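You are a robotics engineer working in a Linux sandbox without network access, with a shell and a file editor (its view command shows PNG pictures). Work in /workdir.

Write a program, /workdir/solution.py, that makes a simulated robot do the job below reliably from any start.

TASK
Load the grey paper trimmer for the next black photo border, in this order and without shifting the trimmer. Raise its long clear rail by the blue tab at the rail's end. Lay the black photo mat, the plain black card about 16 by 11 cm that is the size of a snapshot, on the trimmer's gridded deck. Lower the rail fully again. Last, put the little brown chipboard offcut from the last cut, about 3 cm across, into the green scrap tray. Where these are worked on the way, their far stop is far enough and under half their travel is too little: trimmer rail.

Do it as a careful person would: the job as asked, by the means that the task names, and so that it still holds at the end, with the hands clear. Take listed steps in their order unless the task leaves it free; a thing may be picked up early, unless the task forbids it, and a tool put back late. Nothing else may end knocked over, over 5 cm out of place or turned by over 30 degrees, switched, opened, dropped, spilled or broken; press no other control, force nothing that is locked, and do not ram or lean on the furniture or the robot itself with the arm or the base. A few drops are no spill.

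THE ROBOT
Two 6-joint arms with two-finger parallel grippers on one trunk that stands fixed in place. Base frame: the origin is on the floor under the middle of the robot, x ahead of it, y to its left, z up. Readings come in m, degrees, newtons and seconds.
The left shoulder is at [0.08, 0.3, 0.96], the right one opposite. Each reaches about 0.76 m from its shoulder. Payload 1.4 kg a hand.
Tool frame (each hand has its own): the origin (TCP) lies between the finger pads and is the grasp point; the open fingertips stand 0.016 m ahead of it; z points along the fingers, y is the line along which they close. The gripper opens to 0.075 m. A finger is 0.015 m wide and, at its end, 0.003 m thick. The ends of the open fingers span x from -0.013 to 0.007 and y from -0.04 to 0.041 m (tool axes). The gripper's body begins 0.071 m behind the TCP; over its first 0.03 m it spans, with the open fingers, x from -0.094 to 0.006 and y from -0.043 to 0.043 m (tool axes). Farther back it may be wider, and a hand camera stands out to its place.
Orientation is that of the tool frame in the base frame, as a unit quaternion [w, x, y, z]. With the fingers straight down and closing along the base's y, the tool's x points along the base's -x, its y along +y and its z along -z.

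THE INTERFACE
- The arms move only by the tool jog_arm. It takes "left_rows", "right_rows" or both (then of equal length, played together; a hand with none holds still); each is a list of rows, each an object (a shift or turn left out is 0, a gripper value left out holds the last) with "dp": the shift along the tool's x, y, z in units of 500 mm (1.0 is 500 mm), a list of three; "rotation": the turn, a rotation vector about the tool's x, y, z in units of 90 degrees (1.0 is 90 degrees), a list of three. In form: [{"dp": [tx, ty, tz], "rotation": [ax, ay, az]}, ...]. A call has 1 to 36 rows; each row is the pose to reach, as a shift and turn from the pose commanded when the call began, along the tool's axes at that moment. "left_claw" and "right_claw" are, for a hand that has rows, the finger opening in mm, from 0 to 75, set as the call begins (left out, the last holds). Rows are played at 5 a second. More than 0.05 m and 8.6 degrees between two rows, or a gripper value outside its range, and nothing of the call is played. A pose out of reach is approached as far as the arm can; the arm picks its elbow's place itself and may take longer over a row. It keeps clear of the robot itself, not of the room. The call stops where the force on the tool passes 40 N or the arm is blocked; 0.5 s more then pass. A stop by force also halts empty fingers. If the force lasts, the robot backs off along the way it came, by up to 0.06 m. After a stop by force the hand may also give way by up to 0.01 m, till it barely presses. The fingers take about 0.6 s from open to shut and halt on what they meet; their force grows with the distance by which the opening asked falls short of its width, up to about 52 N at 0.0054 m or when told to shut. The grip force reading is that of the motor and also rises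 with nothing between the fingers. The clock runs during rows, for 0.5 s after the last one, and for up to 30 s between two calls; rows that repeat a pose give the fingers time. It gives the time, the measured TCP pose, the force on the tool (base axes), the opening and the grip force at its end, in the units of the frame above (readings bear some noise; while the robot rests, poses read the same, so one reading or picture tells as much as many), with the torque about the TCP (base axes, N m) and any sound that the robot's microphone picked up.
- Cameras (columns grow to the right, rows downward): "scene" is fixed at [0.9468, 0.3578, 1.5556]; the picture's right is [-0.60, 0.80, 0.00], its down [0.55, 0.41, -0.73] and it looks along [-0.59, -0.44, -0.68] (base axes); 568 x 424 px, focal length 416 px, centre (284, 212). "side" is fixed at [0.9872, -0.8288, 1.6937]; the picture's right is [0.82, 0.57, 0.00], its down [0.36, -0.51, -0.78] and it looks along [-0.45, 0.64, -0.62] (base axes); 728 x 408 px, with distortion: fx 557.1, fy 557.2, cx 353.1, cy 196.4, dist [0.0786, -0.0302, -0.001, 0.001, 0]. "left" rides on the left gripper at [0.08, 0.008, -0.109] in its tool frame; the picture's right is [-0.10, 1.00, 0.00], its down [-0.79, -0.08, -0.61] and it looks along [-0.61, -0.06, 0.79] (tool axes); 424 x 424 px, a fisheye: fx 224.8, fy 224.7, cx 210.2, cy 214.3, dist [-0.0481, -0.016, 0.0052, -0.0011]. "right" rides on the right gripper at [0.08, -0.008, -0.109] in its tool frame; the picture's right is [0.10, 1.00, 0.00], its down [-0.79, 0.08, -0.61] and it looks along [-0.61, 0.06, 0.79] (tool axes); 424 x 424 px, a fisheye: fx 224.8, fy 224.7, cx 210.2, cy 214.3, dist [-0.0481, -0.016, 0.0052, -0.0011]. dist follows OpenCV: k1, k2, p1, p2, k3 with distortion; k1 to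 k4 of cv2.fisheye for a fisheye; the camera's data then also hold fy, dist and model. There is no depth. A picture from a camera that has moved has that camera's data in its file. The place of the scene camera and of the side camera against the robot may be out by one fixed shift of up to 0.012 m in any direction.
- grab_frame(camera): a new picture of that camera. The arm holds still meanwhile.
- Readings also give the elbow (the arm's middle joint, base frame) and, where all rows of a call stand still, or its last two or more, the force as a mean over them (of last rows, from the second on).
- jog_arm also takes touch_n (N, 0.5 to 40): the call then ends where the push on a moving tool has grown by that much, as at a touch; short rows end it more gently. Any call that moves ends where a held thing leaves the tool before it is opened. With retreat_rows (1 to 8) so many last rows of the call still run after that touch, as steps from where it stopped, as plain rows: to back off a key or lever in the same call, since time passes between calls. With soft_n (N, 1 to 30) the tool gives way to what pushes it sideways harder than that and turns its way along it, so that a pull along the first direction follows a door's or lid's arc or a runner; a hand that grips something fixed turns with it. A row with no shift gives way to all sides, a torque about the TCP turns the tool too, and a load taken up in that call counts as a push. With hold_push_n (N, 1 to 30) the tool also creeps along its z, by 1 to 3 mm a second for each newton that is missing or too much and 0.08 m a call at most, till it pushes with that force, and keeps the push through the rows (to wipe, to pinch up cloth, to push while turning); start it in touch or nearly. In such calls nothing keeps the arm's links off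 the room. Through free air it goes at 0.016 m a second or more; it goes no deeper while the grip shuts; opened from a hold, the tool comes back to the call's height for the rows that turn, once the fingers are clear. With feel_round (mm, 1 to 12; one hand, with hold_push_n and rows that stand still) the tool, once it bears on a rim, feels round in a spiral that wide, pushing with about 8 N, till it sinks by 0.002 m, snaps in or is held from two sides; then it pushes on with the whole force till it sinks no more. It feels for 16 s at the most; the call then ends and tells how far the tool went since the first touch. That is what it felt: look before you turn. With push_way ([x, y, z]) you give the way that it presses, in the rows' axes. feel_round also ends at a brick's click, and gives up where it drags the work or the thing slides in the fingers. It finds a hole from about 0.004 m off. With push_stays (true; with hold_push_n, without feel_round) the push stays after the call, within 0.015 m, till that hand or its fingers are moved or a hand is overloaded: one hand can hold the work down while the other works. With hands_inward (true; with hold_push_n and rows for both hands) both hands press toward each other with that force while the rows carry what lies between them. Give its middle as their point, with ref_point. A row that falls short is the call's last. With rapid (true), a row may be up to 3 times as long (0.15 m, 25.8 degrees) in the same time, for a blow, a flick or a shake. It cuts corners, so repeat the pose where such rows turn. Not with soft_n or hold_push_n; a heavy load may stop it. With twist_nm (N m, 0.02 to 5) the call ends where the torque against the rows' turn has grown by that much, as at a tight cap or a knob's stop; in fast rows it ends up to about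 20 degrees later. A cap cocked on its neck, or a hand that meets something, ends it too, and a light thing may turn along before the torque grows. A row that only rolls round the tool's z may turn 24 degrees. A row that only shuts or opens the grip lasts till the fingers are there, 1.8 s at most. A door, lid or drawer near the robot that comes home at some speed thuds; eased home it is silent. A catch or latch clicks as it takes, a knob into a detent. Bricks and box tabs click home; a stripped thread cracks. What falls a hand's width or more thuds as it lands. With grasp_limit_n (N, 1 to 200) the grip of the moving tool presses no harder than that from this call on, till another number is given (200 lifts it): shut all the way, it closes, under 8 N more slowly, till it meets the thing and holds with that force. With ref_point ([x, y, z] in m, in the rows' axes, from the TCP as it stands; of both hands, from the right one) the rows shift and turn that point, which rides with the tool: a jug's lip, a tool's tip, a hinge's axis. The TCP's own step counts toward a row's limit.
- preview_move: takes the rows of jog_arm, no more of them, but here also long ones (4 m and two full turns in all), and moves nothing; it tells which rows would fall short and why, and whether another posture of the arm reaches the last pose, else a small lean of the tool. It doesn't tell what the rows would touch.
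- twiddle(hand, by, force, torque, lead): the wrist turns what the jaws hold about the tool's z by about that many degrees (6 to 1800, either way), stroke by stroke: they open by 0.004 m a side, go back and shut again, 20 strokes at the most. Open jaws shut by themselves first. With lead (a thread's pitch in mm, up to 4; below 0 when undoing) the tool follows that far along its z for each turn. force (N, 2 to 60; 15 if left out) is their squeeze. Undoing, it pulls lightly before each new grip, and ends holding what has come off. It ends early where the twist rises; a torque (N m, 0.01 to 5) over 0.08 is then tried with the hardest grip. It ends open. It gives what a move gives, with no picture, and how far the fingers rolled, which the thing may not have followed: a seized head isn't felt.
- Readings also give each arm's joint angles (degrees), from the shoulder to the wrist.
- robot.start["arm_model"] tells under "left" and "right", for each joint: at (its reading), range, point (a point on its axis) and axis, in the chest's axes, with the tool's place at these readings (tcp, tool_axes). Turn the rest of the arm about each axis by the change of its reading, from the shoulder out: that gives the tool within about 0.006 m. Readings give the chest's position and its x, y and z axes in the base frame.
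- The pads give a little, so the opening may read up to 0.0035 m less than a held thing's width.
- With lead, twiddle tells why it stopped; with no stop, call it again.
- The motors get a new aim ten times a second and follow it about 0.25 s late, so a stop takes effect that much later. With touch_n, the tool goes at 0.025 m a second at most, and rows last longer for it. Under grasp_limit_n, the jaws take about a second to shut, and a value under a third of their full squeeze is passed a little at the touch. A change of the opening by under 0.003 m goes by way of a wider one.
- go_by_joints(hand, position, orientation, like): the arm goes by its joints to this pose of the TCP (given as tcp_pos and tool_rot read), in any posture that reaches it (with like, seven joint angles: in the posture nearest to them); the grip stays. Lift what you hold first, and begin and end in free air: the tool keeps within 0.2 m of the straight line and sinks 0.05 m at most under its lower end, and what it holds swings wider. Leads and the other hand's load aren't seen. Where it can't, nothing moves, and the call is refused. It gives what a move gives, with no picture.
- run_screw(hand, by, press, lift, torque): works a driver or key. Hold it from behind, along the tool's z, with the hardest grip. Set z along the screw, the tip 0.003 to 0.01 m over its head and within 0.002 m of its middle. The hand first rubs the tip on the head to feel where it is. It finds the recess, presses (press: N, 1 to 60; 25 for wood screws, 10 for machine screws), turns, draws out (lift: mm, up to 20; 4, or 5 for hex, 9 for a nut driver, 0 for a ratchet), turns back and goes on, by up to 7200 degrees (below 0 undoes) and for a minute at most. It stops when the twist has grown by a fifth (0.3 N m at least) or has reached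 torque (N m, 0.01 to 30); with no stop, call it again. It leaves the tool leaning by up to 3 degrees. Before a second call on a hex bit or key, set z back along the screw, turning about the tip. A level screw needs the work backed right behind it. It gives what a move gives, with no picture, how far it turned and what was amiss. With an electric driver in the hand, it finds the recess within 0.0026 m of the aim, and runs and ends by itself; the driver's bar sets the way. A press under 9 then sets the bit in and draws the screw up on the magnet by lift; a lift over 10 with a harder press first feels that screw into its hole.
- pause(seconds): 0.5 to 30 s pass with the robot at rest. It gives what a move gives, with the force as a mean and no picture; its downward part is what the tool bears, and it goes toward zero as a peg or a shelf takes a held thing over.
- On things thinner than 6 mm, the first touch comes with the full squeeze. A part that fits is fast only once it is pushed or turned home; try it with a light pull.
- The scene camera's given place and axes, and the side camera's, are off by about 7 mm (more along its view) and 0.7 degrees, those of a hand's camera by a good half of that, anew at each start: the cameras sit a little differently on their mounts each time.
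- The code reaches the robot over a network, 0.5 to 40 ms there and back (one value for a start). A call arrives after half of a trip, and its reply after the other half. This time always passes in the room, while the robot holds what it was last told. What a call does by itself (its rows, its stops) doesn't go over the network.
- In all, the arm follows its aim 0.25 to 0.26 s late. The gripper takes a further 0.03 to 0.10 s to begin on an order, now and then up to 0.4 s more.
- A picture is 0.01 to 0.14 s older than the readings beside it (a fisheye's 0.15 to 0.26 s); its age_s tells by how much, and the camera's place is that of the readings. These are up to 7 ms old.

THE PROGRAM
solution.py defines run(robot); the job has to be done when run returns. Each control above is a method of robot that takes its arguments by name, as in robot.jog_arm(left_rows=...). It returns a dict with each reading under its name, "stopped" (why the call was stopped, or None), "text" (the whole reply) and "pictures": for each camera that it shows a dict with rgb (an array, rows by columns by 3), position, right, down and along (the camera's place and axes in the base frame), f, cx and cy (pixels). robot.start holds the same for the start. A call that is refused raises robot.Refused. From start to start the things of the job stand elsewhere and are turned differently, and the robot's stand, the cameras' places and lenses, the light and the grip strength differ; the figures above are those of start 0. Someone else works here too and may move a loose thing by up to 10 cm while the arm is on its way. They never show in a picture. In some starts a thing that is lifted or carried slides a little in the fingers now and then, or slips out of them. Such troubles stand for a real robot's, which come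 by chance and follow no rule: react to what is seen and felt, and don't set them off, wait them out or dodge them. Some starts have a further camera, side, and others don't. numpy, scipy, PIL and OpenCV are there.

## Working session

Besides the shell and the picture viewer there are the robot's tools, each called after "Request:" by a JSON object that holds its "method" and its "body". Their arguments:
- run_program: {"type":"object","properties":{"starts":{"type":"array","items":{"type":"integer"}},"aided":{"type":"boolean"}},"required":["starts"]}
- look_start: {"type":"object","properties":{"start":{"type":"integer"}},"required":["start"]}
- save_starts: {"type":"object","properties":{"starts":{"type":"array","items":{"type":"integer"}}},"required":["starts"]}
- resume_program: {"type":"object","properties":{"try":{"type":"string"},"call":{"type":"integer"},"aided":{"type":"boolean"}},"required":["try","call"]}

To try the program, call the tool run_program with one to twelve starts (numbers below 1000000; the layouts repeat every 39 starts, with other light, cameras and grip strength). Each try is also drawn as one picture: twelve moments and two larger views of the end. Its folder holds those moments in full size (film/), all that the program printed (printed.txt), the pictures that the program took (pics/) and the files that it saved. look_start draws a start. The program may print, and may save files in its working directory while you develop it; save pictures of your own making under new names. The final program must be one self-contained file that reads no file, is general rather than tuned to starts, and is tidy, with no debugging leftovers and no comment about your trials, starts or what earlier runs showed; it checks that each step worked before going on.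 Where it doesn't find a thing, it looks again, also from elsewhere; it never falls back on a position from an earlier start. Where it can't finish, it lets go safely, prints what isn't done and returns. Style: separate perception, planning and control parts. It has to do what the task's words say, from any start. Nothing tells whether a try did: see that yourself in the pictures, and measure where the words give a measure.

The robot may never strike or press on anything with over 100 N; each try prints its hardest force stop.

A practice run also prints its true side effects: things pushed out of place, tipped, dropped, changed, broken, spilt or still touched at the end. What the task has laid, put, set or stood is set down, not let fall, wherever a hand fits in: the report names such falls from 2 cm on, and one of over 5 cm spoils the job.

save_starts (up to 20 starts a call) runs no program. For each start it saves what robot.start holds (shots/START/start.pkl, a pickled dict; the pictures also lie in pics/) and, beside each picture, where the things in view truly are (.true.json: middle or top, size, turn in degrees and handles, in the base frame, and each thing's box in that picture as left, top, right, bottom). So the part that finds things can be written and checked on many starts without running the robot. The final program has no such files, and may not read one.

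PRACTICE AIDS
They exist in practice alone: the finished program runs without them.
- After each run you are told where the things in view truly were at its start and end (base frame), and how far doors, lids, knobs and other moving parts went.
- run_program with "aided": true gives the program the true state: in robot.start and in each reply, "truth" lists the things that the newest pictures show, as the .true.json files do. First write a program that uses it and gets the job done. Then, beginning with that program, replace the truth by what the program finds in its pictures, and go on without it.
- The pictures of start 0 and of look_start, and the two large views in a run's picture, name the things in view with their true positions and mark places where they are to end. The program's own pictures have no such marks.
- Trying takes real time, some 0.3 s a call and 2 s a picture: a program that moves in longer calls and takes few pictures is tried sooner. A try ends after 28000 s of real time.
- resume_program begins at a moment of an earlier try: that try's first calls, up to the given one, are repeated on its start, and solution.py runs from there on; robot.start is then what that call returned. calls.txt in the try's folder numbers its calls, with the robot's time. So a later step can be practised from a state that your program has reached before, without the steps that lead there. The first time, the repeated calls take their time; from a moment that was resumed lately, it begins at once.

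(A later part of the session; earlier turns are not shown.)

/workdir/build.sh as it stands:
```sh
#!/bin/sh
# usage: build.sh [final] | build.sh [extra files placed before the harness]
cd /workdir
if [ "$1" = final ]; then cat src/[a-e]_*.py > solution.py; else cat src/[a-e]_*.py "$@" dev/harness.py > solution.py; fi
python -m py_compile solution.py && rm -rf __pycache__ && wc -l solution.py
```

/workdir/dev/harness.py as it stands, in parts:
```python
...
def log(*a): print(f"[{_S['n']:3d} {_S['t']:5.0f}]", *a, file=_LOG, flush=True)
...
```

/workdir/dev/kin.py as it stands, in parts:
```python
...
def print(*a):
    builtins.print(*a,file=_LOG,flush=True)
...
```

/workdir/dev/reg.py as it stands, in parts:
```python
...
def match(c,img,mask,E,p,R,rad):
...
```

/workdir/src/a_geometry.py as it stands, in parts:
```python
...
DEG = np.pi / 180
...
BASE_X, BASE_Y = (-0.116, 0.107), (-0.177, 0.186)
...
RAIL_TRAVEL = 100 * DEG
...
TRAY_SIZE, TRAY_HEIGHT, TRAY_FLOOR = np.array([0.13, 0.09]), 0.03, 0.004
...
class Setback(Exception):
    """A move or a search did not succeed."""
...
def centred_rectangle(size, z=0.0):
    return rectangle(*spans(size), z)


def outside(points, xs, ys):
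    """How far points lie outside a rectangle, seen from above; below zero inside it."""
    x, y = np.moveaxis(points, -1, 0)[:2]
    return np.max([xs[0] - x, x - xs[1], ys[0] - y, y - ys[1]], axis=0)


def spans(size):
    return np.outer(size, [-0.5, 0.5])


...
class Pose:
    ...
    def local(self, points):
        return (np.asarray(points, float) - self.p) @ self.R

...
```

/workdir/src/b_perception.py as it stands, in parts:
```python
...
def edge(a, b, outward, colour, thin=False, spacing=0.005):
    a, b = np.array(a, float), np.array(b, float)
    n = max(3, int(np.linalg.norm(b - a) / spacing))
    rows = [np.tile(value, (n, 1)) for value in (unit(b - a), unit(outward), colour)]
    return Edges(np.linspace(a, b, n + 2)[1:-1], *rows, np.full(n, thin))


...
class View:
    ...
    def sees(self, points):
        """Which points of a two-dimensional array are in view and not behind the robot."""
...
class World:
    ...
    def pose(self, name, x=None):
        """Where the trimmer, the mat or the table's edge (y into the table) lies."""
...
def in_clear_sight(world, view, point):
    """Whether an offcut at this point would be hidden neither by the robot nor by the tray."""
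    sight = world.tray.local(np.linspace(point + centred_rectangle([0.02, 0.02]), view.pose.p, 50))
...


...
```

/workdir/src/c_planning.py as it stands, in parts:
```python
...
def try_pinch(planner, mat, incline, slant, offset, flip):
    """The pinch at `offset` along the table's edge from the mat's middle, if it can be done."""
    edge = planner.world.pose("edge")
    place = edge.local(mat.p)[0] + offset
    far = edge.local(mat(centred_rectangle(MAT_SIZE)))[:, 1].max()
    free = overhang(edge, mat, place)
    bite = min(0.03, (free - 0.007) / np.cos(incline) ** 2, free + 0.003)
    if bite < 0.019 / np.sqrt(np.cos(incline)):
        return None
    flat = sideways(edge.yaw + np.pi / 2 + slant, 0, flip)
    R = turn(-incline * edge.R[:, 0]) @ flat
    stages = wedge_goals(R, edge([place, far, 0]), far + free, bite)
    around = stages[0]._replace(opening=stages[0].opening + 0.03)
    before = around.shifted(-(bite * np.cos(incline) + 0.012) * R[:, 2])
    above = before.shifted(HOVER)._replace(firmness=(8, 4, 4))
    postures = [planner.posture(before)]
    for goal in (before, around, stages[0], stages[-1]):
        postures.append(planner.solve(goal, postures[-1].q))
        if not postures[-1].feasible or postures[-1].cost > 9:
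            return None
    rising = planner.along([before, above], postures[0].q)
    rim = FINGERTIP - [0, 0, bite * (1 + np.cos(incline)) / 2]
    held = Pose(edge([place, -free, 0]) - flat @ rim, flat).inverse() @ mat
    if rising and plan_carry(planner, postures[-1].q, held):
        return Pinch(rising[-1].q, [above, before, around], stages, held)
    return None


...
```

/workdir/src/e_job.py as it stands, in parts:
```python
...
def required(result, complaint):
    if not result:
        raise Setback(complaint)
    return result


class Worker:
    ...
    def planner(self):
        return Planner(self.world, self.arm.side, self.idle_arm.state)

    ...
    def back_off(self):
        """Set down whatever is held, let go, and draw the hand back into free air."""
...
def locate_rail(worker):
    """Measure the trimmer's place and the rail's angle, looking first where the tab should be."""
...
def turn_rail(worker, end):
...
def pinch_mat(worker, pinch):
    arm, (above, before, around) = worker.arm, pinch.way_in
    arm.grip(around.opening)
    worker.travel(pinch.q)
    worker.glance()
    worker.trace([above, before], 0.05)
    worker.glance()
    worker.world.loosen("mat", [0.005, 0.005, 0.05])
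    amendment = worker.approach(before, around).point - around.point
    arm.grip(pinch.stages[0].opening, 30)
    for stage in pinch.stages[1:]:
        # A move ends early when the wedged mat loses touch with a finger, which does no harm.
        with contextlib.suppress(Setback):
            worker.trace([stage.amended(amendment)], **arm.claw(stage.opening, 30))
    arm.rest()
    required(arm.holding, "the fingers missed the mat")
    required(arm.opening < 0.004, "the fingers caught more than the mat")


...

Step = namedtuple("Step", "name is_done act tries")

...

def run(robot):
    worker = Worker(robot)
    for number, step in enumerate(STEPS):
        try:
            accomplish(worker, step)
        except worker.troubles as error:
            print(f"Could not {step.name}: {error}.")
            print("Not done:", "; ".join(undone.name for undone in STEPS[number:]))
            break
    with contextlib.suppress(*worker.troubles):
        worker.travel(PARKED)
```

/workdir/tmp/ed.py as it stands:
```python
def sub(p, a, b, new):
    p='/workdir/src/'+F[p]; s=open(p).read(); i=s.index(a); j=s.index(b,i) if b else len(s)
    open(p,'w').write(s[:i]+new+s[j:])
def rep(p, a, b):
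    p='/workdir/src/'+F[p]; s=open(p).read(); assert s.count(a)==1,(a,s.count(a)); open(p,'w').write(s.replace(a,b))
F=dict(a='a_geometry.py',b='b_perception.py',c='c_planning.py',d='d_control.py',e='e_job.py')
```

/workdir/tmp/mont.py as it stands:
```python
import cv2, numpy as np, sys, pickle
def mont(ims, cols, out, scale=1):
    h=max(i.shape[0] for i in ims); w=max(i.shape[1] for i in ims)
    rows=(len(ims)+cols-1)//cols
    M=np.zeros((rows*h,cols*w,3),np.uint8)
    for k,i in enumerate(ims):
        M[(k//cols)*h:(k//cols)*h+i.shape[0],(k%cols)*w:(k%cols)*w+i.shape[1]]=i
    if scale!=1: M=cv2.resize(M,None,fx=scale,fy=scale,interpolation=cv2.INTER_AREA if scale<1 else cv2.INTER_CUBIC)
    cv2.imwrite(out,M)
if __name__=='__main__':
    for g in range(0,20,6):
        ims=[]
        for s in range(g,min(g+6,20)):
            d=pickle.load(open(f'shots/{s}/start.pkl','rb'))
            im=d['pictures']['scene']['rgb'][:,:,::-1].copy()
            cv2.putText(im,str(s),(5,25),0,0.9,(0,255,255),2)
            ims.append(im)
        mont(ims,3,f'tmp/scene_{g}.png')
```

```bash
cd /workdir/tmp && python - <<'E'
from ed import *
rep('b','''    sight = world.tray.local(np.linspace(point + centred_rectangle([0.02, 0.02]), view.pose.p, 50))
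    behind_tray = (outside(sight, *spans(TRAY_SIZE)) < 0.003) & (sight[..., 2] < TRAY_HEIGHT + 0.003)
    return view.sees(point + centred_rectangle([0.035, 0.035])[None]).all() and not behind_tray.any()
''','''    sight = world.tray.local(np.linspace(point + centred_rectangle([0.02, 0.02]), view.pose.p, 50))
    past_tray = np.maximum(outside(sight, *spans(TRAY_SIZE)), sight[..., 2] - TRAY_HEIGHT) >= 0.003
    return past_tray.all() and view.sees(point + centred_rectangle([0.035, 0.035])[None]).all()
''')
E
cd /workdir; awk 'length>100' src/*; ls runs/059_start479; cat tmp/lg.sh; tmp/lg.sh runs/059_start479 78 100 170
```

```text
calls.txt
film
film.png
log.txt
pics
printed.txt
solution.py
views.pkl
#!/bin/sh
# lg.sh RUNDIR from to
awk -v a=$2 -v b=$3 '{n=substr($0,2,3)+0; if ((n>=a && n<=b) || $0 !~ /^\[/) print}' /workdir/runs/$1/log.txt | sed -e 's/  */ /g' -e "s/'//g" -e 's/\[ /[/g' | cut -c1-${4:-150}awk: fatal: cannot open file `/workdir/runs/runs/059_start479/log.txt' for reading: No such file or directory
```

```bash
cd /workdir; tmp/lg.sh 059_start479 60 112 170; cat tmp/m.py; ls runs/059_start479/pics | grep png | sed -n 25,70p | tr '\n' ' '
```

```text
[60 151] pinch_mat>approach>trace l tip [-195.6 -129.1 1.4] miss [-0.9 -0.9 -1.4] F [1.3, -3.7, -0.5] w 51.0 0.1 
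[61 153] pinch_mat>approach>trace l tip [-195.1 -116.6 -6.5] miss [-1.4 0.2 -1.4] F [1.5, -6.8, -1.9] w 51.0 0.0 
[62 156] pinch_mat>grip l tip [-193.7 -114.4 -4. ] miss [-0. 1.9 1.2] F [2.3, -9.9, 0.6] w 24.1 0.8 
[63 157] pinch_mat>trace l tip [-195.4 -113.6 0.7] miss [-1.9 0.8 -0.5] F [0.2, -2.7, -1.9] w 14.4 0.9 
[64 159] pinch_mat>trace l tip [-194.5 -109.3 12.4] miss [-1. 1.6 -0.3] F [2.5, -4.5, -1.8] w 7.3 0.4 
[65 160] pinch_mat>trace l tip [-195.5 -101.1 32.5] miss [-1.9 1.8 -1.2] F [0.4, -2.4, -2.5] w 1.6 32.3 
[66 162] plan_carry => (([1.1 1. 1.3 1.1 2.4 0.4])..24, G13, (G30, G30, G72, G72, G72), P[0. 0.] 90) 2.3s
[67 172] carry_mat l tip [-141.1 -100.2 53.2] miss [-0.9 -0.9 0.3] F [-0.2, -3.7, -2.2] w 1.6 32.1 
[68 173] carry_mat>grip l tip [-140.7 -100.4 53. ] miss [-0.6 -1. 0.2] F [0.6, -2.6, -1.2] w 11.6 0.0 
[69 175] carry_mat>trace l tip [-168. -128.4 60.4] miss [-5.1 2.3 -4.3] F [2.1, -0.6, -3.3] w 11.6 0.0 
[69 175] SETBACK test drop
[71 179] _b>back_off l tip [-194.1 -155.9 71.7] miss [-3.6 1.8 -2.3] F [1.2, 0.1, -2.7] w 11.6 0.1 
[72 181] _b>back_off l tip [-196.1 -154.2 99. ] miss [-2.1 1.3 -2.7] F [0.6, -3.0, -1.1] w 11.6 0.1 
[73 186] locate_mat>look_at>travel l tip [-241.8 -84.4 98.7] miss [0.2 1.1 -1.2] F [-0.8, -0.1, -2.4] w 11.6 0.1 
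[74 188] locate_mat>look_at>grip l tip [-240.9 -84.6 100.1] miss [1.2 0.8 0.2] F [1.6, -1.2, -1.4] w 75.0 0.0 
[75 188] TRUE trimmer rail {now: 99.4}
[75 188] TRUE black photo mat {centre: [0.37, 0.016, 0.766], top_z: 0.77, yaw: -94, cz: [0, 5, 9, 1]}
[75 188] absorb left tmef -> tef [-0.1 -0. -0. ]
[75 188] find_mat => False 0.6s
[77 188] absorb left m -> m [-0. -0. -0.]
[77 188] absorb scene m -> 
[77 188] absorb side m -> 
[77 188] find_mat => True 1.0s
[78 191] locate_mat>look_at>travel l tip [-195.2 -104. 99.9] miss [-1. -0.6 -0.2] F [-4.7, 3.4, -0.8] w 75.0 0.1 
[79 191] absorb left tmef -> tmef [-0. 0.1 -0. ]
[79 191] absorb left m -> m [-0. -0. -0.]
[79 191] find_mat => True 0.7s
[79 191] plan_slide_on_deck => None 0.0s
[79 191] plan_carry => (([1.1 0.9 1.4 0.7 2.4 0.1])..20, G13, (G30, G30, G72, G72, G72), P[0. 0.] 90) 1.4s
[79 191] plan_pinch => ([1.2 0.9 1.3 0.9 2.4 0.3], (G40, G40, G40), (G40, G40, G40, G40), P[-359.9 -335.3] 45) 5.3s
[80 199] pinch_mat>grip l tip [-194.8 -104.3 99.9] miss [-0.6 -0.9 -0.1] F [-2.0, 2.6, 0.6] w 51.0 0.0 
[81 202] pinch_mat>travel l tip [-127.5 -171.5 65.7] miss [2.3 -1.1 1.2] F [-0.4, 1.2, 1.9] w 51.0 0.0 
[82 202] absorb left tmef -> tef [-0.1 -0.1 0. ]
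[83 205] pinch_mat>trace l tip [-130.2 -170.5 16.5] miss [-0.4 -0. -0.1] F [0.7, 1.4, 2.6] w 51.0 0.0 
[84 205] absorb left tmef -> tf [-0. -0.1 0. ]
[85 207] pinch_mat>approach>trace l tip [-123.7 -158. 2.5] miss [-0.7 0.4 -1.1] F [0.5, -1.0, 1.7] w 51.0 0.1 
[86 209] pinch_mat>approach>trace l tip [-119.7 -148.1 -5.1] miss [-2.2 1. -1.1] F [-0.7, 0.6, 1.7] w 51.0 0.1 
[87 212] pinch_mat>grip l tip [-122.1 -146.1 -1.1] miss [-5. 3.3 2.6] F [-2.1, -2.4, 1.5] w 32.0 26.0 
[88 213] pinch_mat>trace l tip [-126.1 -143. 5.6] miss [-8.9 3.6 0.7] F [-2.0, -3.3, -2.7] w 30.2 29.2 
[89 215] pinch_mat>trace l tip [-125.7 -142.4 23. ] miss [-8.5 0.2 1.5] F [-1.7, -5.7, -3.0] w 28.4 25.5 
[90 217] pinch_mat>trace l tip [-124.5 -137.1 52.6] miss [-7.3 -5.5 -0. ] F [-3.7, -4.6, -1.6] w 25.9 26.0 
[91 218] SETBACK the fingers caught more than the mat
[93 221] _b>back_off l tip [-129. -135.1 56.4] miss [-4.6 2.8 2.9] F [-1.2, -3.3, 0.4] w 23.8 27.0 
[94 223] _b>back_off>grip l tip [-130.9 -140.1 46.2] miss [-6. -2.4 -7.1] F [0.1, 0.4, -1.0] w 37.9 1.2 
[95 226] _b>back_off l tip [-145.6 -168.5 68.5] miss [-1.7 -1.6 -3.2] F [-1.0, 0.3, -3.6] w 37.7 0.2 
[96 228] _b>back_off l tip [-146.2 -168.3 95.6] miss [-0.6 1. -2.9] F [-0.1, -0.1, -2.5] w 37.7 0.0 
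[97 231] locate_mat>look_at>travel l tip [-196.5 -105.7 98.3] miss [-0.9 0.7 -1.7] F [2.4, -2.4, -1.4] w 37.7 0.1 
[98 233] locate_mat>look_at>grip l tip [-198. -105.8 99.1] miss [-2.4 0.6 -0.9] F [0.9, -1.0, -1.0] w 74.6 0.0 
[99 233] TRUE trimmer rail {now: -0.0}
[99 233] TRUE black photo mat {centre: [0.364, 0.033, 0.765], top_z: 0.769, yaw: -102, cz: [0, 3, 9, 1]}
[99 233] TRUE trimmer deck {top: [0.567, -0.017, 0.771], yaw: -48.0}
[99 233] absorb left tmef -> ef [0. 0. -0.]
[99 233] absorb left m -> m [-0. -0. -0.]
[99 233] find_mat => True 0.6s
[99 233] plan_slide_on_deck => None 0.0s
[99 233] plan_carry => (([1.1 1.2 0.8 1.4 2.3 0.4])..20, G13, (G30, G30, G72, G72, G72), P[0. 0.] 90) 1.3s
[99 233] plan_pinch => ([1.2 1.2 0.7 1.4 2.3 0.5], (G43, G43, G43), (G43, G43, G43, G43), P[-383.6 -358.4] 45) 4.0s
[100 240] pinch_mat>grip l tip [-198.5 -105.6 99.4] miss [-2.9 0.6 -0.5] F [2.7, -2.2, -0.2] w 51.7 0.0 
[101 243] pinch_mat>travel l tip [-148.2 -174.8 65.1] miss [1.2 -1.4 -1.3] F [-3.4, 13.0, 0.3] w 51.7 0.1 
[102 243] absorb left tmef -> mf [0.1 -0.1 -0. ]
[103 246] pinch_mat>trace l tip [-150.4 -172.7 18. ] miss [-1.1 1.2 -0.4] F [-3.0, 9.3, 1.6] w 51.7 0.0 
[104 246] absorb left tmef -> mf [-0.1 -0.1 -0.1]
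[105 249] pinch_mat>approach>trace l tip [-151.2 -158.5 1.9] miss [-1.7 1.2 -2.5] F [1.6, -8.4, -2.7] w 51.7 0.1 
[106 252] pinch_mat>approach>trace l tip [-146.5 -152.1 1.3] miss [1.8 -1.3 4.5] F [0.3, -4.2, -0.5] w 51.7 0.1 
[107 258] pinch_mat>grip l tip [-147. -149.6 1.3] miss [1.3 0.7 4.4] F [-1.4, 1.9, 0.2] w 21.8 0.6 
[108 260] pinch_mat>trace l tip [-150.1 -145.5 5.5] miss [-2.1 2.2 -0.6] F [4.1, -12.8, 0.1] w 17.2 0.0 
[109 262] pinch_mat>trace l tip [-149.7 -142.3 21.7] miss [-1.8 1.6 -2. ] F [2.9, -7.4, -1.3] w 6.5 0.8 
[110 264] pinch_mat>trace l tip [-149.4 -132.5 53.6] miss [-1.4 0. -3.5] F [1.6, -4.0, -1.3] w 1.4 31.8 
[111 265] plan_carry => (([1.1 1.2 0.8 1.4 2.3 0.4])..20, G13, (G30, G30, G72, G72, G72), P[0. 0.] 90) 1.4s
[112 274] carry_mat>carry_mat l tip [-8.3 -67.6 60.5] miss [-3.4 0.2 -0.8] F [1.3, -3.1, -1.4] w 1.4 32.9 
import sys,glob,cv2,pickle,numpy as np
sys.path.insert(0,'/workdir/tmp')
from mont import mont
run=sorted(glob.glob(f'/workdir/runs/{sys.argv[1]}*'))[0]; cols=int(sys.argv[2]); sc=float(sys.argv[3])
V=pickle.load(open(run+'/views.pkl','rb'))['views']
sel=[]
for a in sys.argv[4:]:
    if a in('left','right','scene','side'): sel+=[v for v in V if v['name']==a]
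    elif '-' in a:
        x,y=map(int,a.split('-')); sel+=[v for v in V if x<=v['n']<=y and v['name']=='left']
    else: sel+=[v for v in V if v['n']==int(a)]
ims=[]
for v in sel:
    im=(255*(v['pic']['rgb'][...,::-1]/255)**0.7).astype(np.uint8).copy()
    cv2.putText(im,f"{v['n']} {v['name']}",(3,14),0,0.5,(0,255,255),1); ims.append(im)
mont(ims,cols,'/workdir/tmp/a.png',sc)
058_left.png 063_left.png 069_left.png 073_left.png 075_left.png 095_left.png 096_scene.png 097_side.png 099_left.png 103_left.png 105_left.png 122_left.png 126_left.png 128_left.png 147_left.png 148_scene.png 149_side.png 151_left.png 152_scene.png 153_side.png 155_left.png 156_scene.png 157_side.png 159_left.png 160_scene.png 161_side.png 163_left.png 164_scene.png 165_side.png 167_left.png 168_scene.png 169_side.png 171_left.png 172_scene.png 173_side.png 175_left.png 176_scene.png 177_side.png 179_left.png 180_scene.png 181_side.png 183_left.png 184_scene.png 185_side.png 187_left.png 188_scene.png 
```

```bash
cd /workdir; grep -n "^def \|^class " src/b_perception.py | tr '\n' ' ' | cut -c1-2500; echo; grep -n "def measure_rail" -B32 -A32 src/b_perception.py; tmp/lg.sh 059_start479 112 260 120 | grep -E "TRUE|SETB|measure_rail" | head -30
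```

```text
25:def edge(a, b, outward, colour, thin=False, spacing=0.005): 32:def joined(parts): 36:def picked(edges, keep): 40:def outline(corners, colours): 46:def deck_edges(): 52:def tab_edges(): 56:def grid_edges(): 61:def mat_edges(): 67:def finger_edges(opening): 78:def sample(image, pixels, interpolation=cv2.INTER_LINEAR): 84:def chroma(rgb): 88:class View: 169:class World: 312:class OutlineFit: 394:class Plan: 437:def is_grid(rgb): 444:def is_black(rgb): 448:def is_green(rgb): 453:def guess_trimmer(world, views): 465:def find_trimmer(world, views): 472:def find_mat(world, views): 491:def mat_has_gone(world, views): 499:def find_table_edge(world, views): 519:def find_tray(world, views): 548:def tab_contrasts(view, tabs): 562:def measure_rail(world, views): 573:def offcut_stencils(cell, yaw): 592:def offcut_likeness(plan, view, yaws): 618:def offcut_candidates(world, views, centre, radius, count=1): 635:def in_clear_sight(world, view, point): 642:def find_offcut(world, views, near, radius=0.025, least=SURELY_OFFCUT): 650:def find_offcut_in_tray(world, views): 

530-        box, total = Pose.flat(*value, world.table_z)(corners), 0
531-        for view, vote in zip(views, votes):
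532-            eye = view.pose.p
533-            shadow = eye + (box - eye) * ((guess.p[2] - eye[2]) / (box[:, 2:] - eye[2]))
534-            cells = ((shadow - plan.points[0, 0])[:, :2] / plan.cell).clip(-999, 999)
535-            hull = cv2.convexHull(np.round(cells * 16).astype(np.int32))
536-            covered = cv2.fillConvexPoly(np.zeros(vote.shape, np.uint8), hull, 1, shift=4)
537-            total += vote[covered > 0].sum()
538-        return total
539-
540-    value = np.array([*guess.p[:2], guess.yaw])
541-    for step in (4, 4, 4, 2, 2, 1, 1):
542-        moves = np.array(list(itertools.product((0, -step, step), repeat=3))) * [0.001, 0.001, DEG]
543-        value = max(value + moves, key=cover)
544-    world.tray = Pose.flat(*value, world.table_z)
545-    return True
546-
547-
548-def tab_contrasts(view, tabs):
549-    """For each set of the tab's corners, how much bluer and darker it is than all round it."""
550-    tint, contrasts = np.log(view.tones) @ np.float32([-1.25, 0, 1]), np.zeros(len(tabs))
551-    for i in np.flatnonzero(view.sees(tabs).all(1)):
552-        hull = cv2.convexHull(view.project(tabs[i]).astype(np.float32))[:, 0]
553-        sides, middle = np.roll(hull, -1, 0) - hull, hull.mean(0)
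554-        rim = hull + np.linspace(0.1, 0.9, 5)[:, None, None] * sides
555-        inner = sample(tint, middle + 0.6 * (rim - middle)).mean(0)
556-        outer = sample(tint, rim + 2.5 * unit(sides[:, ::-1] * [1, -1])).mean(0)
557-        lengths = np.linalg.norm(sides, axis=1)
558-        contrasts[i] = np.tanh((inner - outer) / 0.12) @ lengths / lengths.sum()
559-    return contrasts.clip(0)
560-
561-
562:def measure_rail(world, views):
563-    """The rail's angle, or None. All views tell roughly where its tab is, the first exactly."""
564-    trimmer, angles = world.pose("trimmer"), np.arange(-2, 103, 0.2) * DEG
565-    corners = np.vstack([rectangle(TAB_X, TAB_Y, z) for z in TAB_Z])
566-    tabs = np.array([rail_pose(trimmer, angle)(corners) for angle in angles])
567-    near, *far = (tab_contrasts(view, tabs) for view in views)
568-    scores = near + cv2.dilate(np.array(far), np.ones((1, 41))).mean(0) + 0.1 * np.mean(far, 0)
569-    best = np.flatnonzero(scores > scores.max() - 0.1)
570-    return angles[best[np.abs(best - scores.argmax()) < 15]].mean() if scores.max() > 0.6 else None
571-
572-
573-def offcut_stencils(cell, yaw):
574-    """For each side of the offcut, a kernel that gives how much lighter it is outside than
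575-    the shading across the offcut's inside would have it."""
576-    half = int(0.019 / cell)
577-    points = np.stack(np.meshgrid(*[cell * np.arange(-half, half + 1)] * 2), -1)
578-    corners, kernels, inside = OFFCUT_OUTLINE @ turn(yaw * UP)[:2, :2].T, [], True
579-    for a, b in zip(corners, np.roll(corners, -1, 0)):
580-        along = (points - (a + b) / 2) @ unit(b - a)
581-        out = (points - a) @ (unit(b - a)[::-1] * [1, -1])
582-        length = (0.5 + (0.46 * np.linalg.norm(b - a) - np.abs(along)) / cell).clip(0, 1)
583-        outer, inner = (length * np.exp(-0.5 * ((out - at) / 0.0007) ** 2)
584-                        for at in (0.0018, -0.0007))
585-        kernels.append(outer / outer.sum() - inner / inner.sum())
586-        inside &= out < -0.0015
587-    shading = np.zeros_like(points)
588-    shading[inside] = np.linalg.pinv(points[inside]).T
589-    return [np.float32(kernel - shading @ np.tensordot(kernel, points)) for kernel in kernels]
590-
591-
592-def offcut_likeness(plan, view, yaws):
593-    """How much each place of a plan looks like the offcut, for each of its turns. On the wood,
594-    whose colour it shares, all four sides have to show round a plain inside; on
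[120 294] TRUE black photo mat {centre: [0.563, -0.022, 0.776], top_z: 0.781, yaw: -141, cz: [14, 10, 14, 17]}
[184 391] measure_rail => 0.009 0.3s
[188 397] measure_rail => 0.005 0.2s
[200 430] TRUE chipboard offcut {centre: [0.485, 0.221, 0.761], yaw: -53.0, tilt: 0}
[200 430] SETBACK the offcut has been moved
[223 476] TRUE chipboard offcut {centre: [0.566, 0.276, 0.811], yaw: -47.0, tilt: 8}
[231 489] TRUE chipboard offcut {centre: [0.564, 0.277, 0.765], yaw: -47.0, tilt: 0}
```

View /workdir/runs/059_start479/film.png

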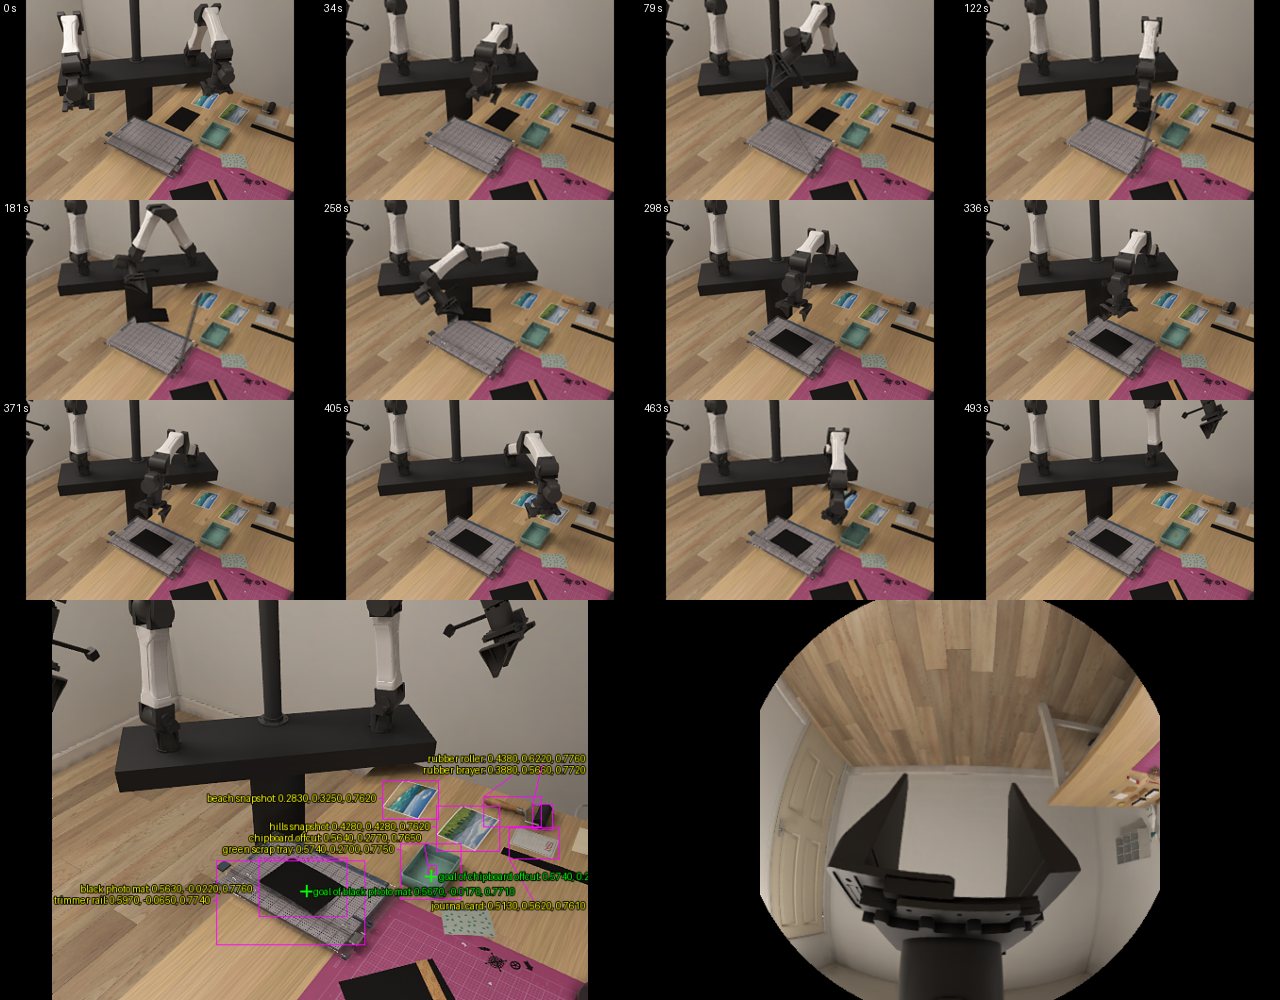

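```bash
cd /workdir; python - <<'E'
import glob,re
rows=[]
for f in sorted(glob.glob('runs/0[3-5]*/log.txt')):
    seq=[]
    for l in open(f):
        m=re.match(r'\[\s*(\d+)\s+\d+\]\s+(\S+)\s+l tip \[(.*?)\].*w\s+([\d.\-]+)\s+([\d.\-]+)',l)
        if m and m[2].startswith('pinch_mat'):
            if 'approach' in m[2]: seq=[]; on=True
            seq.append((m[2],float(m[4]),float(m[5]),m[3].split()))
        elif m and seq:
            if seq[0][0].endswith('approach>trace') and len(seq)>2: rows.append((f.split('/')[1],seq[0][3][:2],[(w,s) for _,w,s,_ in seq[1:]]))
            seq=[]
print(len(rows))
for r in rows:
    if max(s for w,s in r[2][:-1])>3: print(r)
xs=sorted(abs(float(r[1][0])) for r in rows); print(xs[:12])
E
```

```text
76
('032_start0', ['-164.6', '-118.2'], [(21.1, 0.6), (15.8, 0.5), (14.4, 6.4), (8.4, 0.2), (5.5, 0.2), (1.7, 34.0)])
('032_start1', ['-179.', '-119.9'], [(21.8, 0.9), (17.0, 0.2), (15.7, 4.0), (8.9, 0.9), (5.4, 0.2), (1.7, 28.0)])
('036_start105', ['-180.5', '-123.6'], [(27.7, 3.4), (22.4, 0.1), (14.1, 0.5), (9.9, 0.2), (6.1, 0.2), (1.5, 30.3)])
('038_start99', ['-180.3', '-118.9'], [(21.2, 0.7), (20.2, 4.6), (11.9, 0.7), (8.3, 0.6), (5.4, 0.4), (1.4, 28.7)])
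('053_start489', ['-178.5', '-117.5'], [(21.8, 0.9), (16.9, 4.5), (7.4, 0.6), (1.6, 29.0)])
('059_start479', ['-119.7', '-148.1'], [(32.0, 26.0), (30.2, 29.2), (28.4, 25.5), (25.9, 26.0)])
[119.7, 138.4, 146.5, 161.1, 163.5, 164.2, 164.4, 164.4, 164.6, 164.6, 167.0, 175.7]
```

```bash
cd /workdir/tmp && python - <<'E'
from ed import *
rep('c','''    edge = planner.world.pose("edge")
    place = edge.local(mat.p)[0] + offset
''','''    edge, trimmer = planner.world.pose("edge"), planner.world.pose("trimmer")
    place = edge.local(mat.p)[0] + offset
''')
rep('c','''    if bite < 0.019 / np.sqrt(np.cos(incline)):
        return None
''','''    beside_trimmer = outside(trimmer.local(edge([place, 0, 0])), BASE_X, BASE_Y) > 0.025
    if bite < 0.019 / np.sqrt(np.cos(incline)) or not beside_trimmer:
        return None
''')
rep('e','''    for stage in pinch.stages[1:]:
        # A move ends''','''    for stage in pinch.stages[1:]:
        required(arm.squeeze < 15, "the fingers caught more than the mat")
        # A move ends''')
sub('e','Step = namedtuple(','def run(robot):','''Step = namedtuple("Step", "name is_done act tries needs", defaults=[None])

FIND_THINGS = Step("find the things", lambda worker: "edge" in worker.world.slots, survey, 3)
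RAISE_RAIL = Step("raise the rail", lambda worker: locate_rail(worker) > RAIL_TRAVEL - 10 * DEG,
                  lambda worker: turn_rail(worker, RAIL_TRAVEL), 4)
LAY_MAT = Step("lay the mat on the deck", mat_lies_on_deck, advance_mat, 12, needs=RAISE_RAIL)
LOWER_RAIL = Step("lower the rail", lambda worker: locate_rail(worker) == 0,
                  lambda worker: turn_rail(worker, 0.0), 4)
BIN_OFFCUT = Step("put the offcut into the tray", offcut_lies_in_tray, bin_offcut, 8)
STEPS = (FIND_THINGS, RAISE_RAIL, LAY_MAT, LOWER_RAIL, BIN_OFFCUT)


def accomplish(worker, step):
    """Look and act in turn until the pictures show that the step is done. After a setback,
    first see to it that the step which this one needs still holds."""
    trouble = Setback("it did not succeed")
    for tries_left in range(step.tries, -1, -1):
        try:
            if step.is_done(worker):
                return
            if tries_left:
                step.act(worker)
        except worker.troubles as error:
            trouble = error
            worker.back_off()
            if step.needs:
                accomplish(worker, step.needs)
    raise trouble


''')
E
cd /workdir; tail -52 src/e_job.py; awk 'length>100' src/*; cat tmp/drop.py; grep -n "STEPS" dev/harness.py
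```

```text
        if not find_tray(world, [worker.glance(), *worker.overview()]):
            locate_tray(worker)
        elif np.linalg.norm(world.tray.p - was.p) < 0.012:
            worker.trace([above, down], 0.03)
            required(arm.holding, "the offcut slipped out of the fingers")
            arm.grip(arm.opening + 0.01)
            worker.trace([down, above], 0.05)
            return
    raise Setback("the tray has been moved")


Step = namedtuple("Step", "name is_done act tries needs", defaults=[None])

FIND_THINGS = Step("find the things", lambda worker: "edge" in worker.world.slots, survey, 3)
RAISE_RAIL = Step("raise the rail", lambda worker: locate_rail(worker) > RAIL_TRAVEL - 10 * DEG,
                  lambda worker: turn_rail(worker, RAIL_TRAVEL), 4)
LAY_MAT = Step("lay the mat on the deck", mat_lies_on_deck, advance_mat, 12, needs=RAISE_RAIL)
LOWER_RAIL = Step("lower the rail", lambda worker: locate_rail(worker) == 0,
                  lambda worker: turn_rail(worker, 0.0), 4)
BIN_OFFCUT = Step("put the offcut into the tray", offcut_lies_in_tray, bin_offcut, 8)
STEPS = (FIND_THINGS, RAISE_RAIL, LAY_MAT, LOWER_RAIL, BIN_OFFCUT)


def accomplish(worker, step):
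    """Look and act in turn until the pictures show that the step is done. After a setback,
    first see to it that the step which this one needs still holds."""
    trouble = Setback("it did not succeed")
    for tries_left in range(step.tries, -1, -1):
        try:
            if step.is_done(worker):
                return
            if tries_left:
                step.act(worker)
        except worker.troubles as error:
            trouble = error
            worker.back_off()
            if step.needs:
                accomplish(worker, step.needs)
    raise trouble


def run(robot):
    worker = Worker(robot)
    for number, step in enumerate(STEPS):
        try:
            accomplish(worker, step)
        except worker.troubles as error:
            print(f"Could not {step.name}: {error}.")
            print("Not done:", "; ".join(undone.name for undone in STEPS[number:]))
            break
    with contextlib.suppress(*worker.troubles):
        worker.travel(PARKED)

_carry = carry_mat; _dropped = []
def carry_mat(worker, held):
    if _dropped: return _carry(worker, held)
    _dropped.append(1); arm = worker.arm; worker.foot = far_side(held)
    carry = plan_carry(worker.planner(), arm.aim, held)
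    y = worker.world.pose("trimmer").p
    share = 0.35 if y[0] > 0.58 else 0.5 if y[0] > 0.55 else 0.65 if y[0] > 0.5 else 0.5
    worker.follow(carry.path[:int(len(carry.path) * share)], 0.06)
    arm.grip(0.012); t = worker.world.tool(arm.state)
    g = Goal(t(FINGERTIP), t.R, 0.012, FINGERTIP, (3, 3, 3), 0.003)
    with contextlib.suppress(Setback): worker.trace([g, g.shifted(-0.04 * t.R[:, 2])], 0.2)
    raise Setback("test drop")
```

```bash
cd /workdir; ./build.sh tmp/drop.py
```

```text
1983 solution.py
```

Request:
{"method": "run_program", "body": {"starts": [479,518], "aided": true}}

```text
start 479: the program ran to its end; ended at 369 s after 158 calls; force stops 0; side effects: none; picture: runs/060_start479/film.png
truly, at the start (base frame, m): trimmer rail middle [0.595, -0.072, 0.774], turned to -0.0 degrees (shut 0.0, open 100.0); black photo mat middle [0.417, 0.163, 0.762], its own corners [[0.323, 0.183, 0.76], [0.432, 0.067, 0.76], [0.512, 0.142, 0.76], [0.403, 0.258, 0.76]], 100% lying open; trimmer deck top [0.563, -0.026, 0.771], turned -45.0 degrees; chipboard offcut middle [0.446, 0.273, 0.761], turned -53.0 degrees; green scrap tray middle [0.574, 0.27, 0.775], turned -45.0 degrees; beach snapshot middle [0.283, 0.325, 0.762], its own corners [[0.192, 0.337, 0.76], [0.307, 0.237, 0.76], [0.374, 0.314, 0.76], [0.259, 0.414, 0.761]], 100% lying open; hills snapshot middle [0.428, 0.428, 0.762], its own corners [[0.339, 0.45, 0.76], [0.441, 0.337, 0.76], [0.516, 0.405, 0.76], [0.415, 0.518, 0.76]], 100% lying open; rubber brayer middle [0.388, 0.566, 0.772], turned -42.0 degrees; swing-out ruler middle [0.496, 0.062, 0.768], turned to 0.0 degrees (shut 0.0, open 90.0); journal card middle [0.513, 0.562, 0.761], its own corners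 [[0.45, 0.55, 0.76], [0.506, 0.499, 0.76], [0.575, 0.575, 0.76], [0.519, 0.625, 0.76]], 100% lying open; narrow black mat middle [0.597, 0.548, 0.761], its own corners [[0.515, 0.481, 0.76], [0.536, 0.461, 0.76], [0.68, 0.615, 0.76], [0.659, 0.635, 0.76]], 100% lying open; rubber roller middle [0.438, 0.622, 0.776], turned to -0.1 degrees (shut 0.0, open 360.0); fern card middle [0.72, 0.296, 0.763], its own corners [[0.671, 0.256, 0.76], [0.744, 0.236, 0.763], [0.77, 0.335, 0.762], [0.697, 0.355, 0.76]], 100% lying open; paper trimmer middle [0.563, -0.02, 0.77], turned -45.0 degrees; width stop middle [0.689, 0.081, 0.779], slid to 0.0 (shut 0.0, open 0.09); black feather die-cut middle [0.793, 0.298, 0.763], turned -25.0 degrees
truly, at the end (base frame, m): trimmer rail middle [0.596, -0.073, 0.774], turned to 0.1 degrees (shut 0.0, open 100.0); black photo mat middle [0.57, -0.026, 0.772], its own corners [[0.588, 0.069, 0.774], [0.475, -0.045, 0.77], [0.553, -0.122, 0.77], [0.666, -0.008, 0.774]], 100% lying open; trimmer deck top [0.564, -0.027, 0.771], turned -45.0 degrees; chipboard offcut middle [0.567, 0.27, 0.765], turned -56.0 degrees; green scrap tray middle [0.574, 0.27, 0.775], turned -45.0 degrees; rubber brayer middle [0.388, 0.566, 0.772], turned -42.0 degrees; rubber roller middle [0.438, 0.622, 0.776], turned to -0.1 degrees (shut 0.0, open 360.0); beach snapshot middle [0.283, 0.325, 0.762], its own corners [[0.192, 0.337, 0.76], [0.307, 0.237, 0.76], [0.374, 0.314, 0.76], [0.259, 0.414, 0.761]], 100% lying open; hills snapshot middle [0.428, 0.428, 0.762], its own corners [[0.339, 0.45, 0.76], [0.441, 0.337, 0.76], [0.516, 0.405, 0.76], [0.415, 0.518, 0.76]], 100% lying open; journal card middle [0.513, 0.562, 0.761], its own corners [[0.45,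 0.55, 0.76], [0.506, 0.499, 0.76], [0.575, 0.575, 0.76], [0.519, 0.625, 0.76]], 100% lying open
truly, parts that move: trimmer rail turns from 0 (shut) to 100 (open) degrees: -0 at the start, -0 to 100 on the way, 0.1 at the end; swing-out ruler turns from 0 (shut) to 90 (open) degrees: 0 at the start, 0 to 0 on the way, 0 at the end; rubber roller turns from 0 (shut) to 360 (open) degrees: -0.1 at the start, -0.1 to -0.1 on the way, -0.1 at the end; width stop slides from 0 (shut) to 90 (open) mm: 0 at the start, 0 to 0 on the way, 0 at the end

start 518: the program ran to its end; ended at 372 s after 158 calls; force stops 0; side effects: none; picture: runs/060_start518/film.png
truly, at the start (base frame, m): trimmer rail middle [0.595, -0.072, 0.774], turned to -0.0 degrees (shut 0.0, open 100.0); black photo mat middle [0.417, 0.163, 0.762], its own corners [[0.323, 0.183, 0.76], [0.432, 0.067, 0.76], [0.512, 0.142, 0.76], [0.403, 0.258, 0.76]], 100% lying open; trimmer deck top [0.563, -0.026, 0.771], turned -45.0 degrees; chipboard offcut middle [0.446, 0.273, 0.761], turned -53.0 degrees; green scrap tray middle [0.574, 0.27, 0.775], turned -45.0 degrees; beach snapshot middle [0.283, 0.325, 0.762], its own corners [[0.192, 0.337, 0.76], [0.307, 0.237, 0.76], [0.374, 0.314, 0.76], [0.259, 0.414, 0.761]], 100% lying open; hills snapshot middle [0.428, 0.428, 0.762], its own corners [[0.339, 0.45, 0.76], [0.441, 0.337, 0.76], [0.516, 0.405, 0.76], [0.415, 0.518, 0.76]], 100% lying open; rubber brayer middle [0.388, 0.566, 0.772], turned -42.0 degrees; swing-out ruler middle [0.496, 0.062, 0.768], turned to 0.0 degrees (shut 0.0, open 90.0); journal card middle [0.513, 0.562, 0.761], its own corners [[0.45, 0.55, 0.76], [0.506, 0.499, 0.76], [0.575, 0.575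, 0.76], [0.519, 0.625, 0.76]], 100% lying open; narrow black mat middle [0.597, 0.548, 0.761], its own corners [[0.515, 0.481, 0.76], [0.536, 0.461, 0.76], [0.68, 0.615, 0.76], [0.659, 0.635, 0.76]], 100% lying open; rubber roller middle [0.438, 0.622, 0.776], turned to -0.1 degrees (shut 0.0, open 360.0); fern card middle [0.72, 0.296, 0.763], its own corners [[0.671, 0.256, 0.76], [0.744, 0.236, 0.763], [0.77, 0.335, 0.762], [0.697, 0.355, 0.76]], 100% lying open; paper trimmer middle [0.563, -0.02, 0.77], turned -45.0 degrees; width stop middle [0.689, 0.081, 0.779], slid to 0.0 (shut 0.0, open 0.09); black feather die-cut middle [0.793, 0.298, 0.763], turned -25.0 degrees
truly, at the end (base frame, m): trimmer rail middle [0.595, -0.073, 0.774], turned to 0.1 degrees (shut 0.0, open 100.0); black photo mat middle [0.575, -0.027, 0.772], its own corners [[0.587, 0.069, 0.774], [0.481, -0.05, 0.77], [0.562, -0.124, 0.77], [0.669, -0.005, 0.774]], 100% lying open; trimmer deck top [0.564, -0.026, 0.771], turned -45.0 degrees; chipboard offcut middle [0.571, 0.27, 0.765], turned -53.0 degrees; green scrap tray middle [0.574, 0.27, 0.775], turned -45.0 degrees; rubber brayer middle [0.388, 0.566, 0.772], turned -42.0 degrees; rubber roller middle [0.438, 0.622, 0.776], turned to -0.1 degrees (shut 0.0, open 360.0); beach snapshot middle [0.283, 0.325, 0.762], its own corners [[0.192, 0.337, 0.76], [0.307, 0.237, 0.76], [0.374, 0.314, 0.76], [0.259, 0.414, 0.761]], 100% lying open; hills snapshot middle [0.428, 0.428, 0.762], its own corners [[0.339, 0.45, 0.76], [0.441, 0.337, 0.76], [0.516, 0.405, 0.76], [0.415, 0.518, 0.76]], 100% lying open; journal card middle [0.513, 0.562, 0.761], its own corners [[0.45, 0.55, 0.76], [0.506, 0.499, 0.76], [0.575, 0.575, 0.76],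 [0.519, 0.625, 0.76]], 100% lying open
truly, parts that move: trimmer rail turns from 0 (shut) to 100 (open) degrees: -0 at the start, -0 to 99.9 on the way, 0.1 at the end; swing-out ruler turns from 0 (shut) to 90 (open) degrees: 0 at the start, 0 to 0 on the way, 0 at the end; rubber roller turns from 0 (shut) to 360 (open) degrees: -0.1 at the start, -0.1 to -0.1 on the way, -0.1 at the end; width stop slides from 0 (shut) to 90 (open) mm: 0 at the start, 0 to 0 on the way, 0 at the end
```

```bash
cd /workdir; for r in 060_start479 060_start518; do tmp/lg.sh $r 68 130 130 | grep -E "TRUE|SETB|measure_rail|plan_pinch|plan_slide_to|approach>trace" | cut -c1-125 | head -24; echo; done; ./build.sh final; python -m pyflakes solution.py 2>&1 | head
```

```text
[69 167] SETBACK test drop
[75 179] TRUE trimmer rail {now: 99.6}
[75 179] TRUE black photo mat {centre: [0.362, 0.012, 0.765], top_z: 0.769, yaw: -98, cz: [0, 3, 8, 1]}
[79 184] measure_rail => 1.740 0.2s
[85 192] plan_pinch => ([1.2 1.1 0.8 1.5 2.2 0.5], (G52, G52, G52), (G52, G52, G52, G52), P[-406.5 -380.3] 45) 6.0s
[91 209] pinch_mat>approach>trace l tip [-170.6 -193. 4.5] miss [-1.7 -0.5 -1.1] F [1.7, -6.0, -1.0] w 55.0 0.0 
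[92 211] pinch_mat>approach>trace l tip [-168.9 -185. -5.2] miss [-1.6 -1.3 -1.5] F [2.0, -7.2, -2.3] w 55.0 0.1 
[100 239] carry_mat>carry_mat>approach>trace l tip [-46.3 -63. 57.1] miss [-0.4 -1. -1.8] F [-0.5, 0.0, -1.8] w 1.6 31.9 
[101 241] carry_mat>carry_mat>approach>trace l tip [-47.5 -62.3 37.3] miss [0.7 0.8 0.8] F [-3.5, 5.3, 2.3] w 1.6 32.2 
[106 256] TRUE trimmer rail {now: 100.0}
[106 256] TRUE black photo mat {centre: [0.57, -0.026, 0.774], top_z: 0.776, yaw: -135, cz: [14, 10, 10, 14]}
[112 263] measure_rail => 1.747 0.2s
[115 270] turn_rail>approach>trace l tip [32.9 214.5 386.8] miss [0.9 -0.7 0.7] F [-8.8, 1.3, -2.4] w 74.6 0.0 
[116 272] turn_rail>approach>trace l tip [62.9 216.3 386.7] miss [0.7 0.2 -0.6] F [-9.7, 1.8, -2.0] w 74.6 0.0 
[123 301] TRUE trimmer rail {now: 0.1}
[123 301] TRUE black photo mat {centre: [0.57, -0.026, 0.772], top_z: 0.774, yaw: -135, cz: [14, 10, 10, 14]}
[127 306] measure_rail => 0.005 0.1s

[69 170] SETBACK test drop
[75 182] TRUE trimmer rail {now: 98.9}
[75 182] TRUE black photo mat {centre: [0.357, -0.004, 0.766], top_z: 0.769, yaw: -86, cz: [0, 4, 8, 1]}
[79 186] measure_rail => 1.730 0.2s
[85 194] plan_pinch => ([1.2 1.1 0.7 1.4 2.2 0.5], (G52, G52, G52), (G52, G52, G52, G52), P[-409.6 -382.1] 45) 6.2s
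[91 212] pinch_mat>approach>trace l tip [-162.1 -190.9 4.3] miss [-1.1 0.7 -0.5] F [5.0, -13.9, -2.3] w 54.9 0.1 
[92 214] pinch_mat>approach>trace l tip [-161.6 -184.2 -4.7] miss [-1.7 -0.4 -0.3] F [0.8, -5.6, -2.1] w 54.9 0.0 
[100 241] carry_mat>carry_mat>approach>trace l tip [-45.3 -40.6 53.3] miss [-0.8 -0. -1.1] F [-0.1, -1.4, -2.6] w 1.5 32.3 
[101 244] carry_mat>carry_mat>approach>trace l tip [-46.9 -41.5 37.2] miss [-0.6 0.4 1.6] F [-2.8, 3.0, 1.5] w 1.5 32.2 
[106 259] TRUE trimmer rail {now: 99.9}
[106 259] TRUE black photo mat {centre: [0.575, -0.027, 0.774], top_z: 0.776, yaw: -132, cz: [14, 10, 10, 14]}
[112 266] measure_rail => 1.749 0.2s
[115 273] turn_rail>approach>trace l tip [31.4 214.9 385.7] miss [-0.4 -0.4 0.2] F [-8.8, 0.9, -2.2] w 74.5 0.0 
[116 276] turn_rail>approach>trace l tip [63.4 215.2 388.9] miss [-0. -0.7 2. ] F [-9.1, 2.5, -2.5] w 74.5 0.0 
[123 304] TRUE trimmer rail {now: 0.1}
[123 304] TRUE black photo mat {centre: [0.575, -0.027, 0.772], top_z: 0.774, yaw: -132, cz: [14, 10, 10, 14]}
[127 309] measure_rail => 0.005 0.1s

1894 solution.py
python3.13: No module named pyflakes
```

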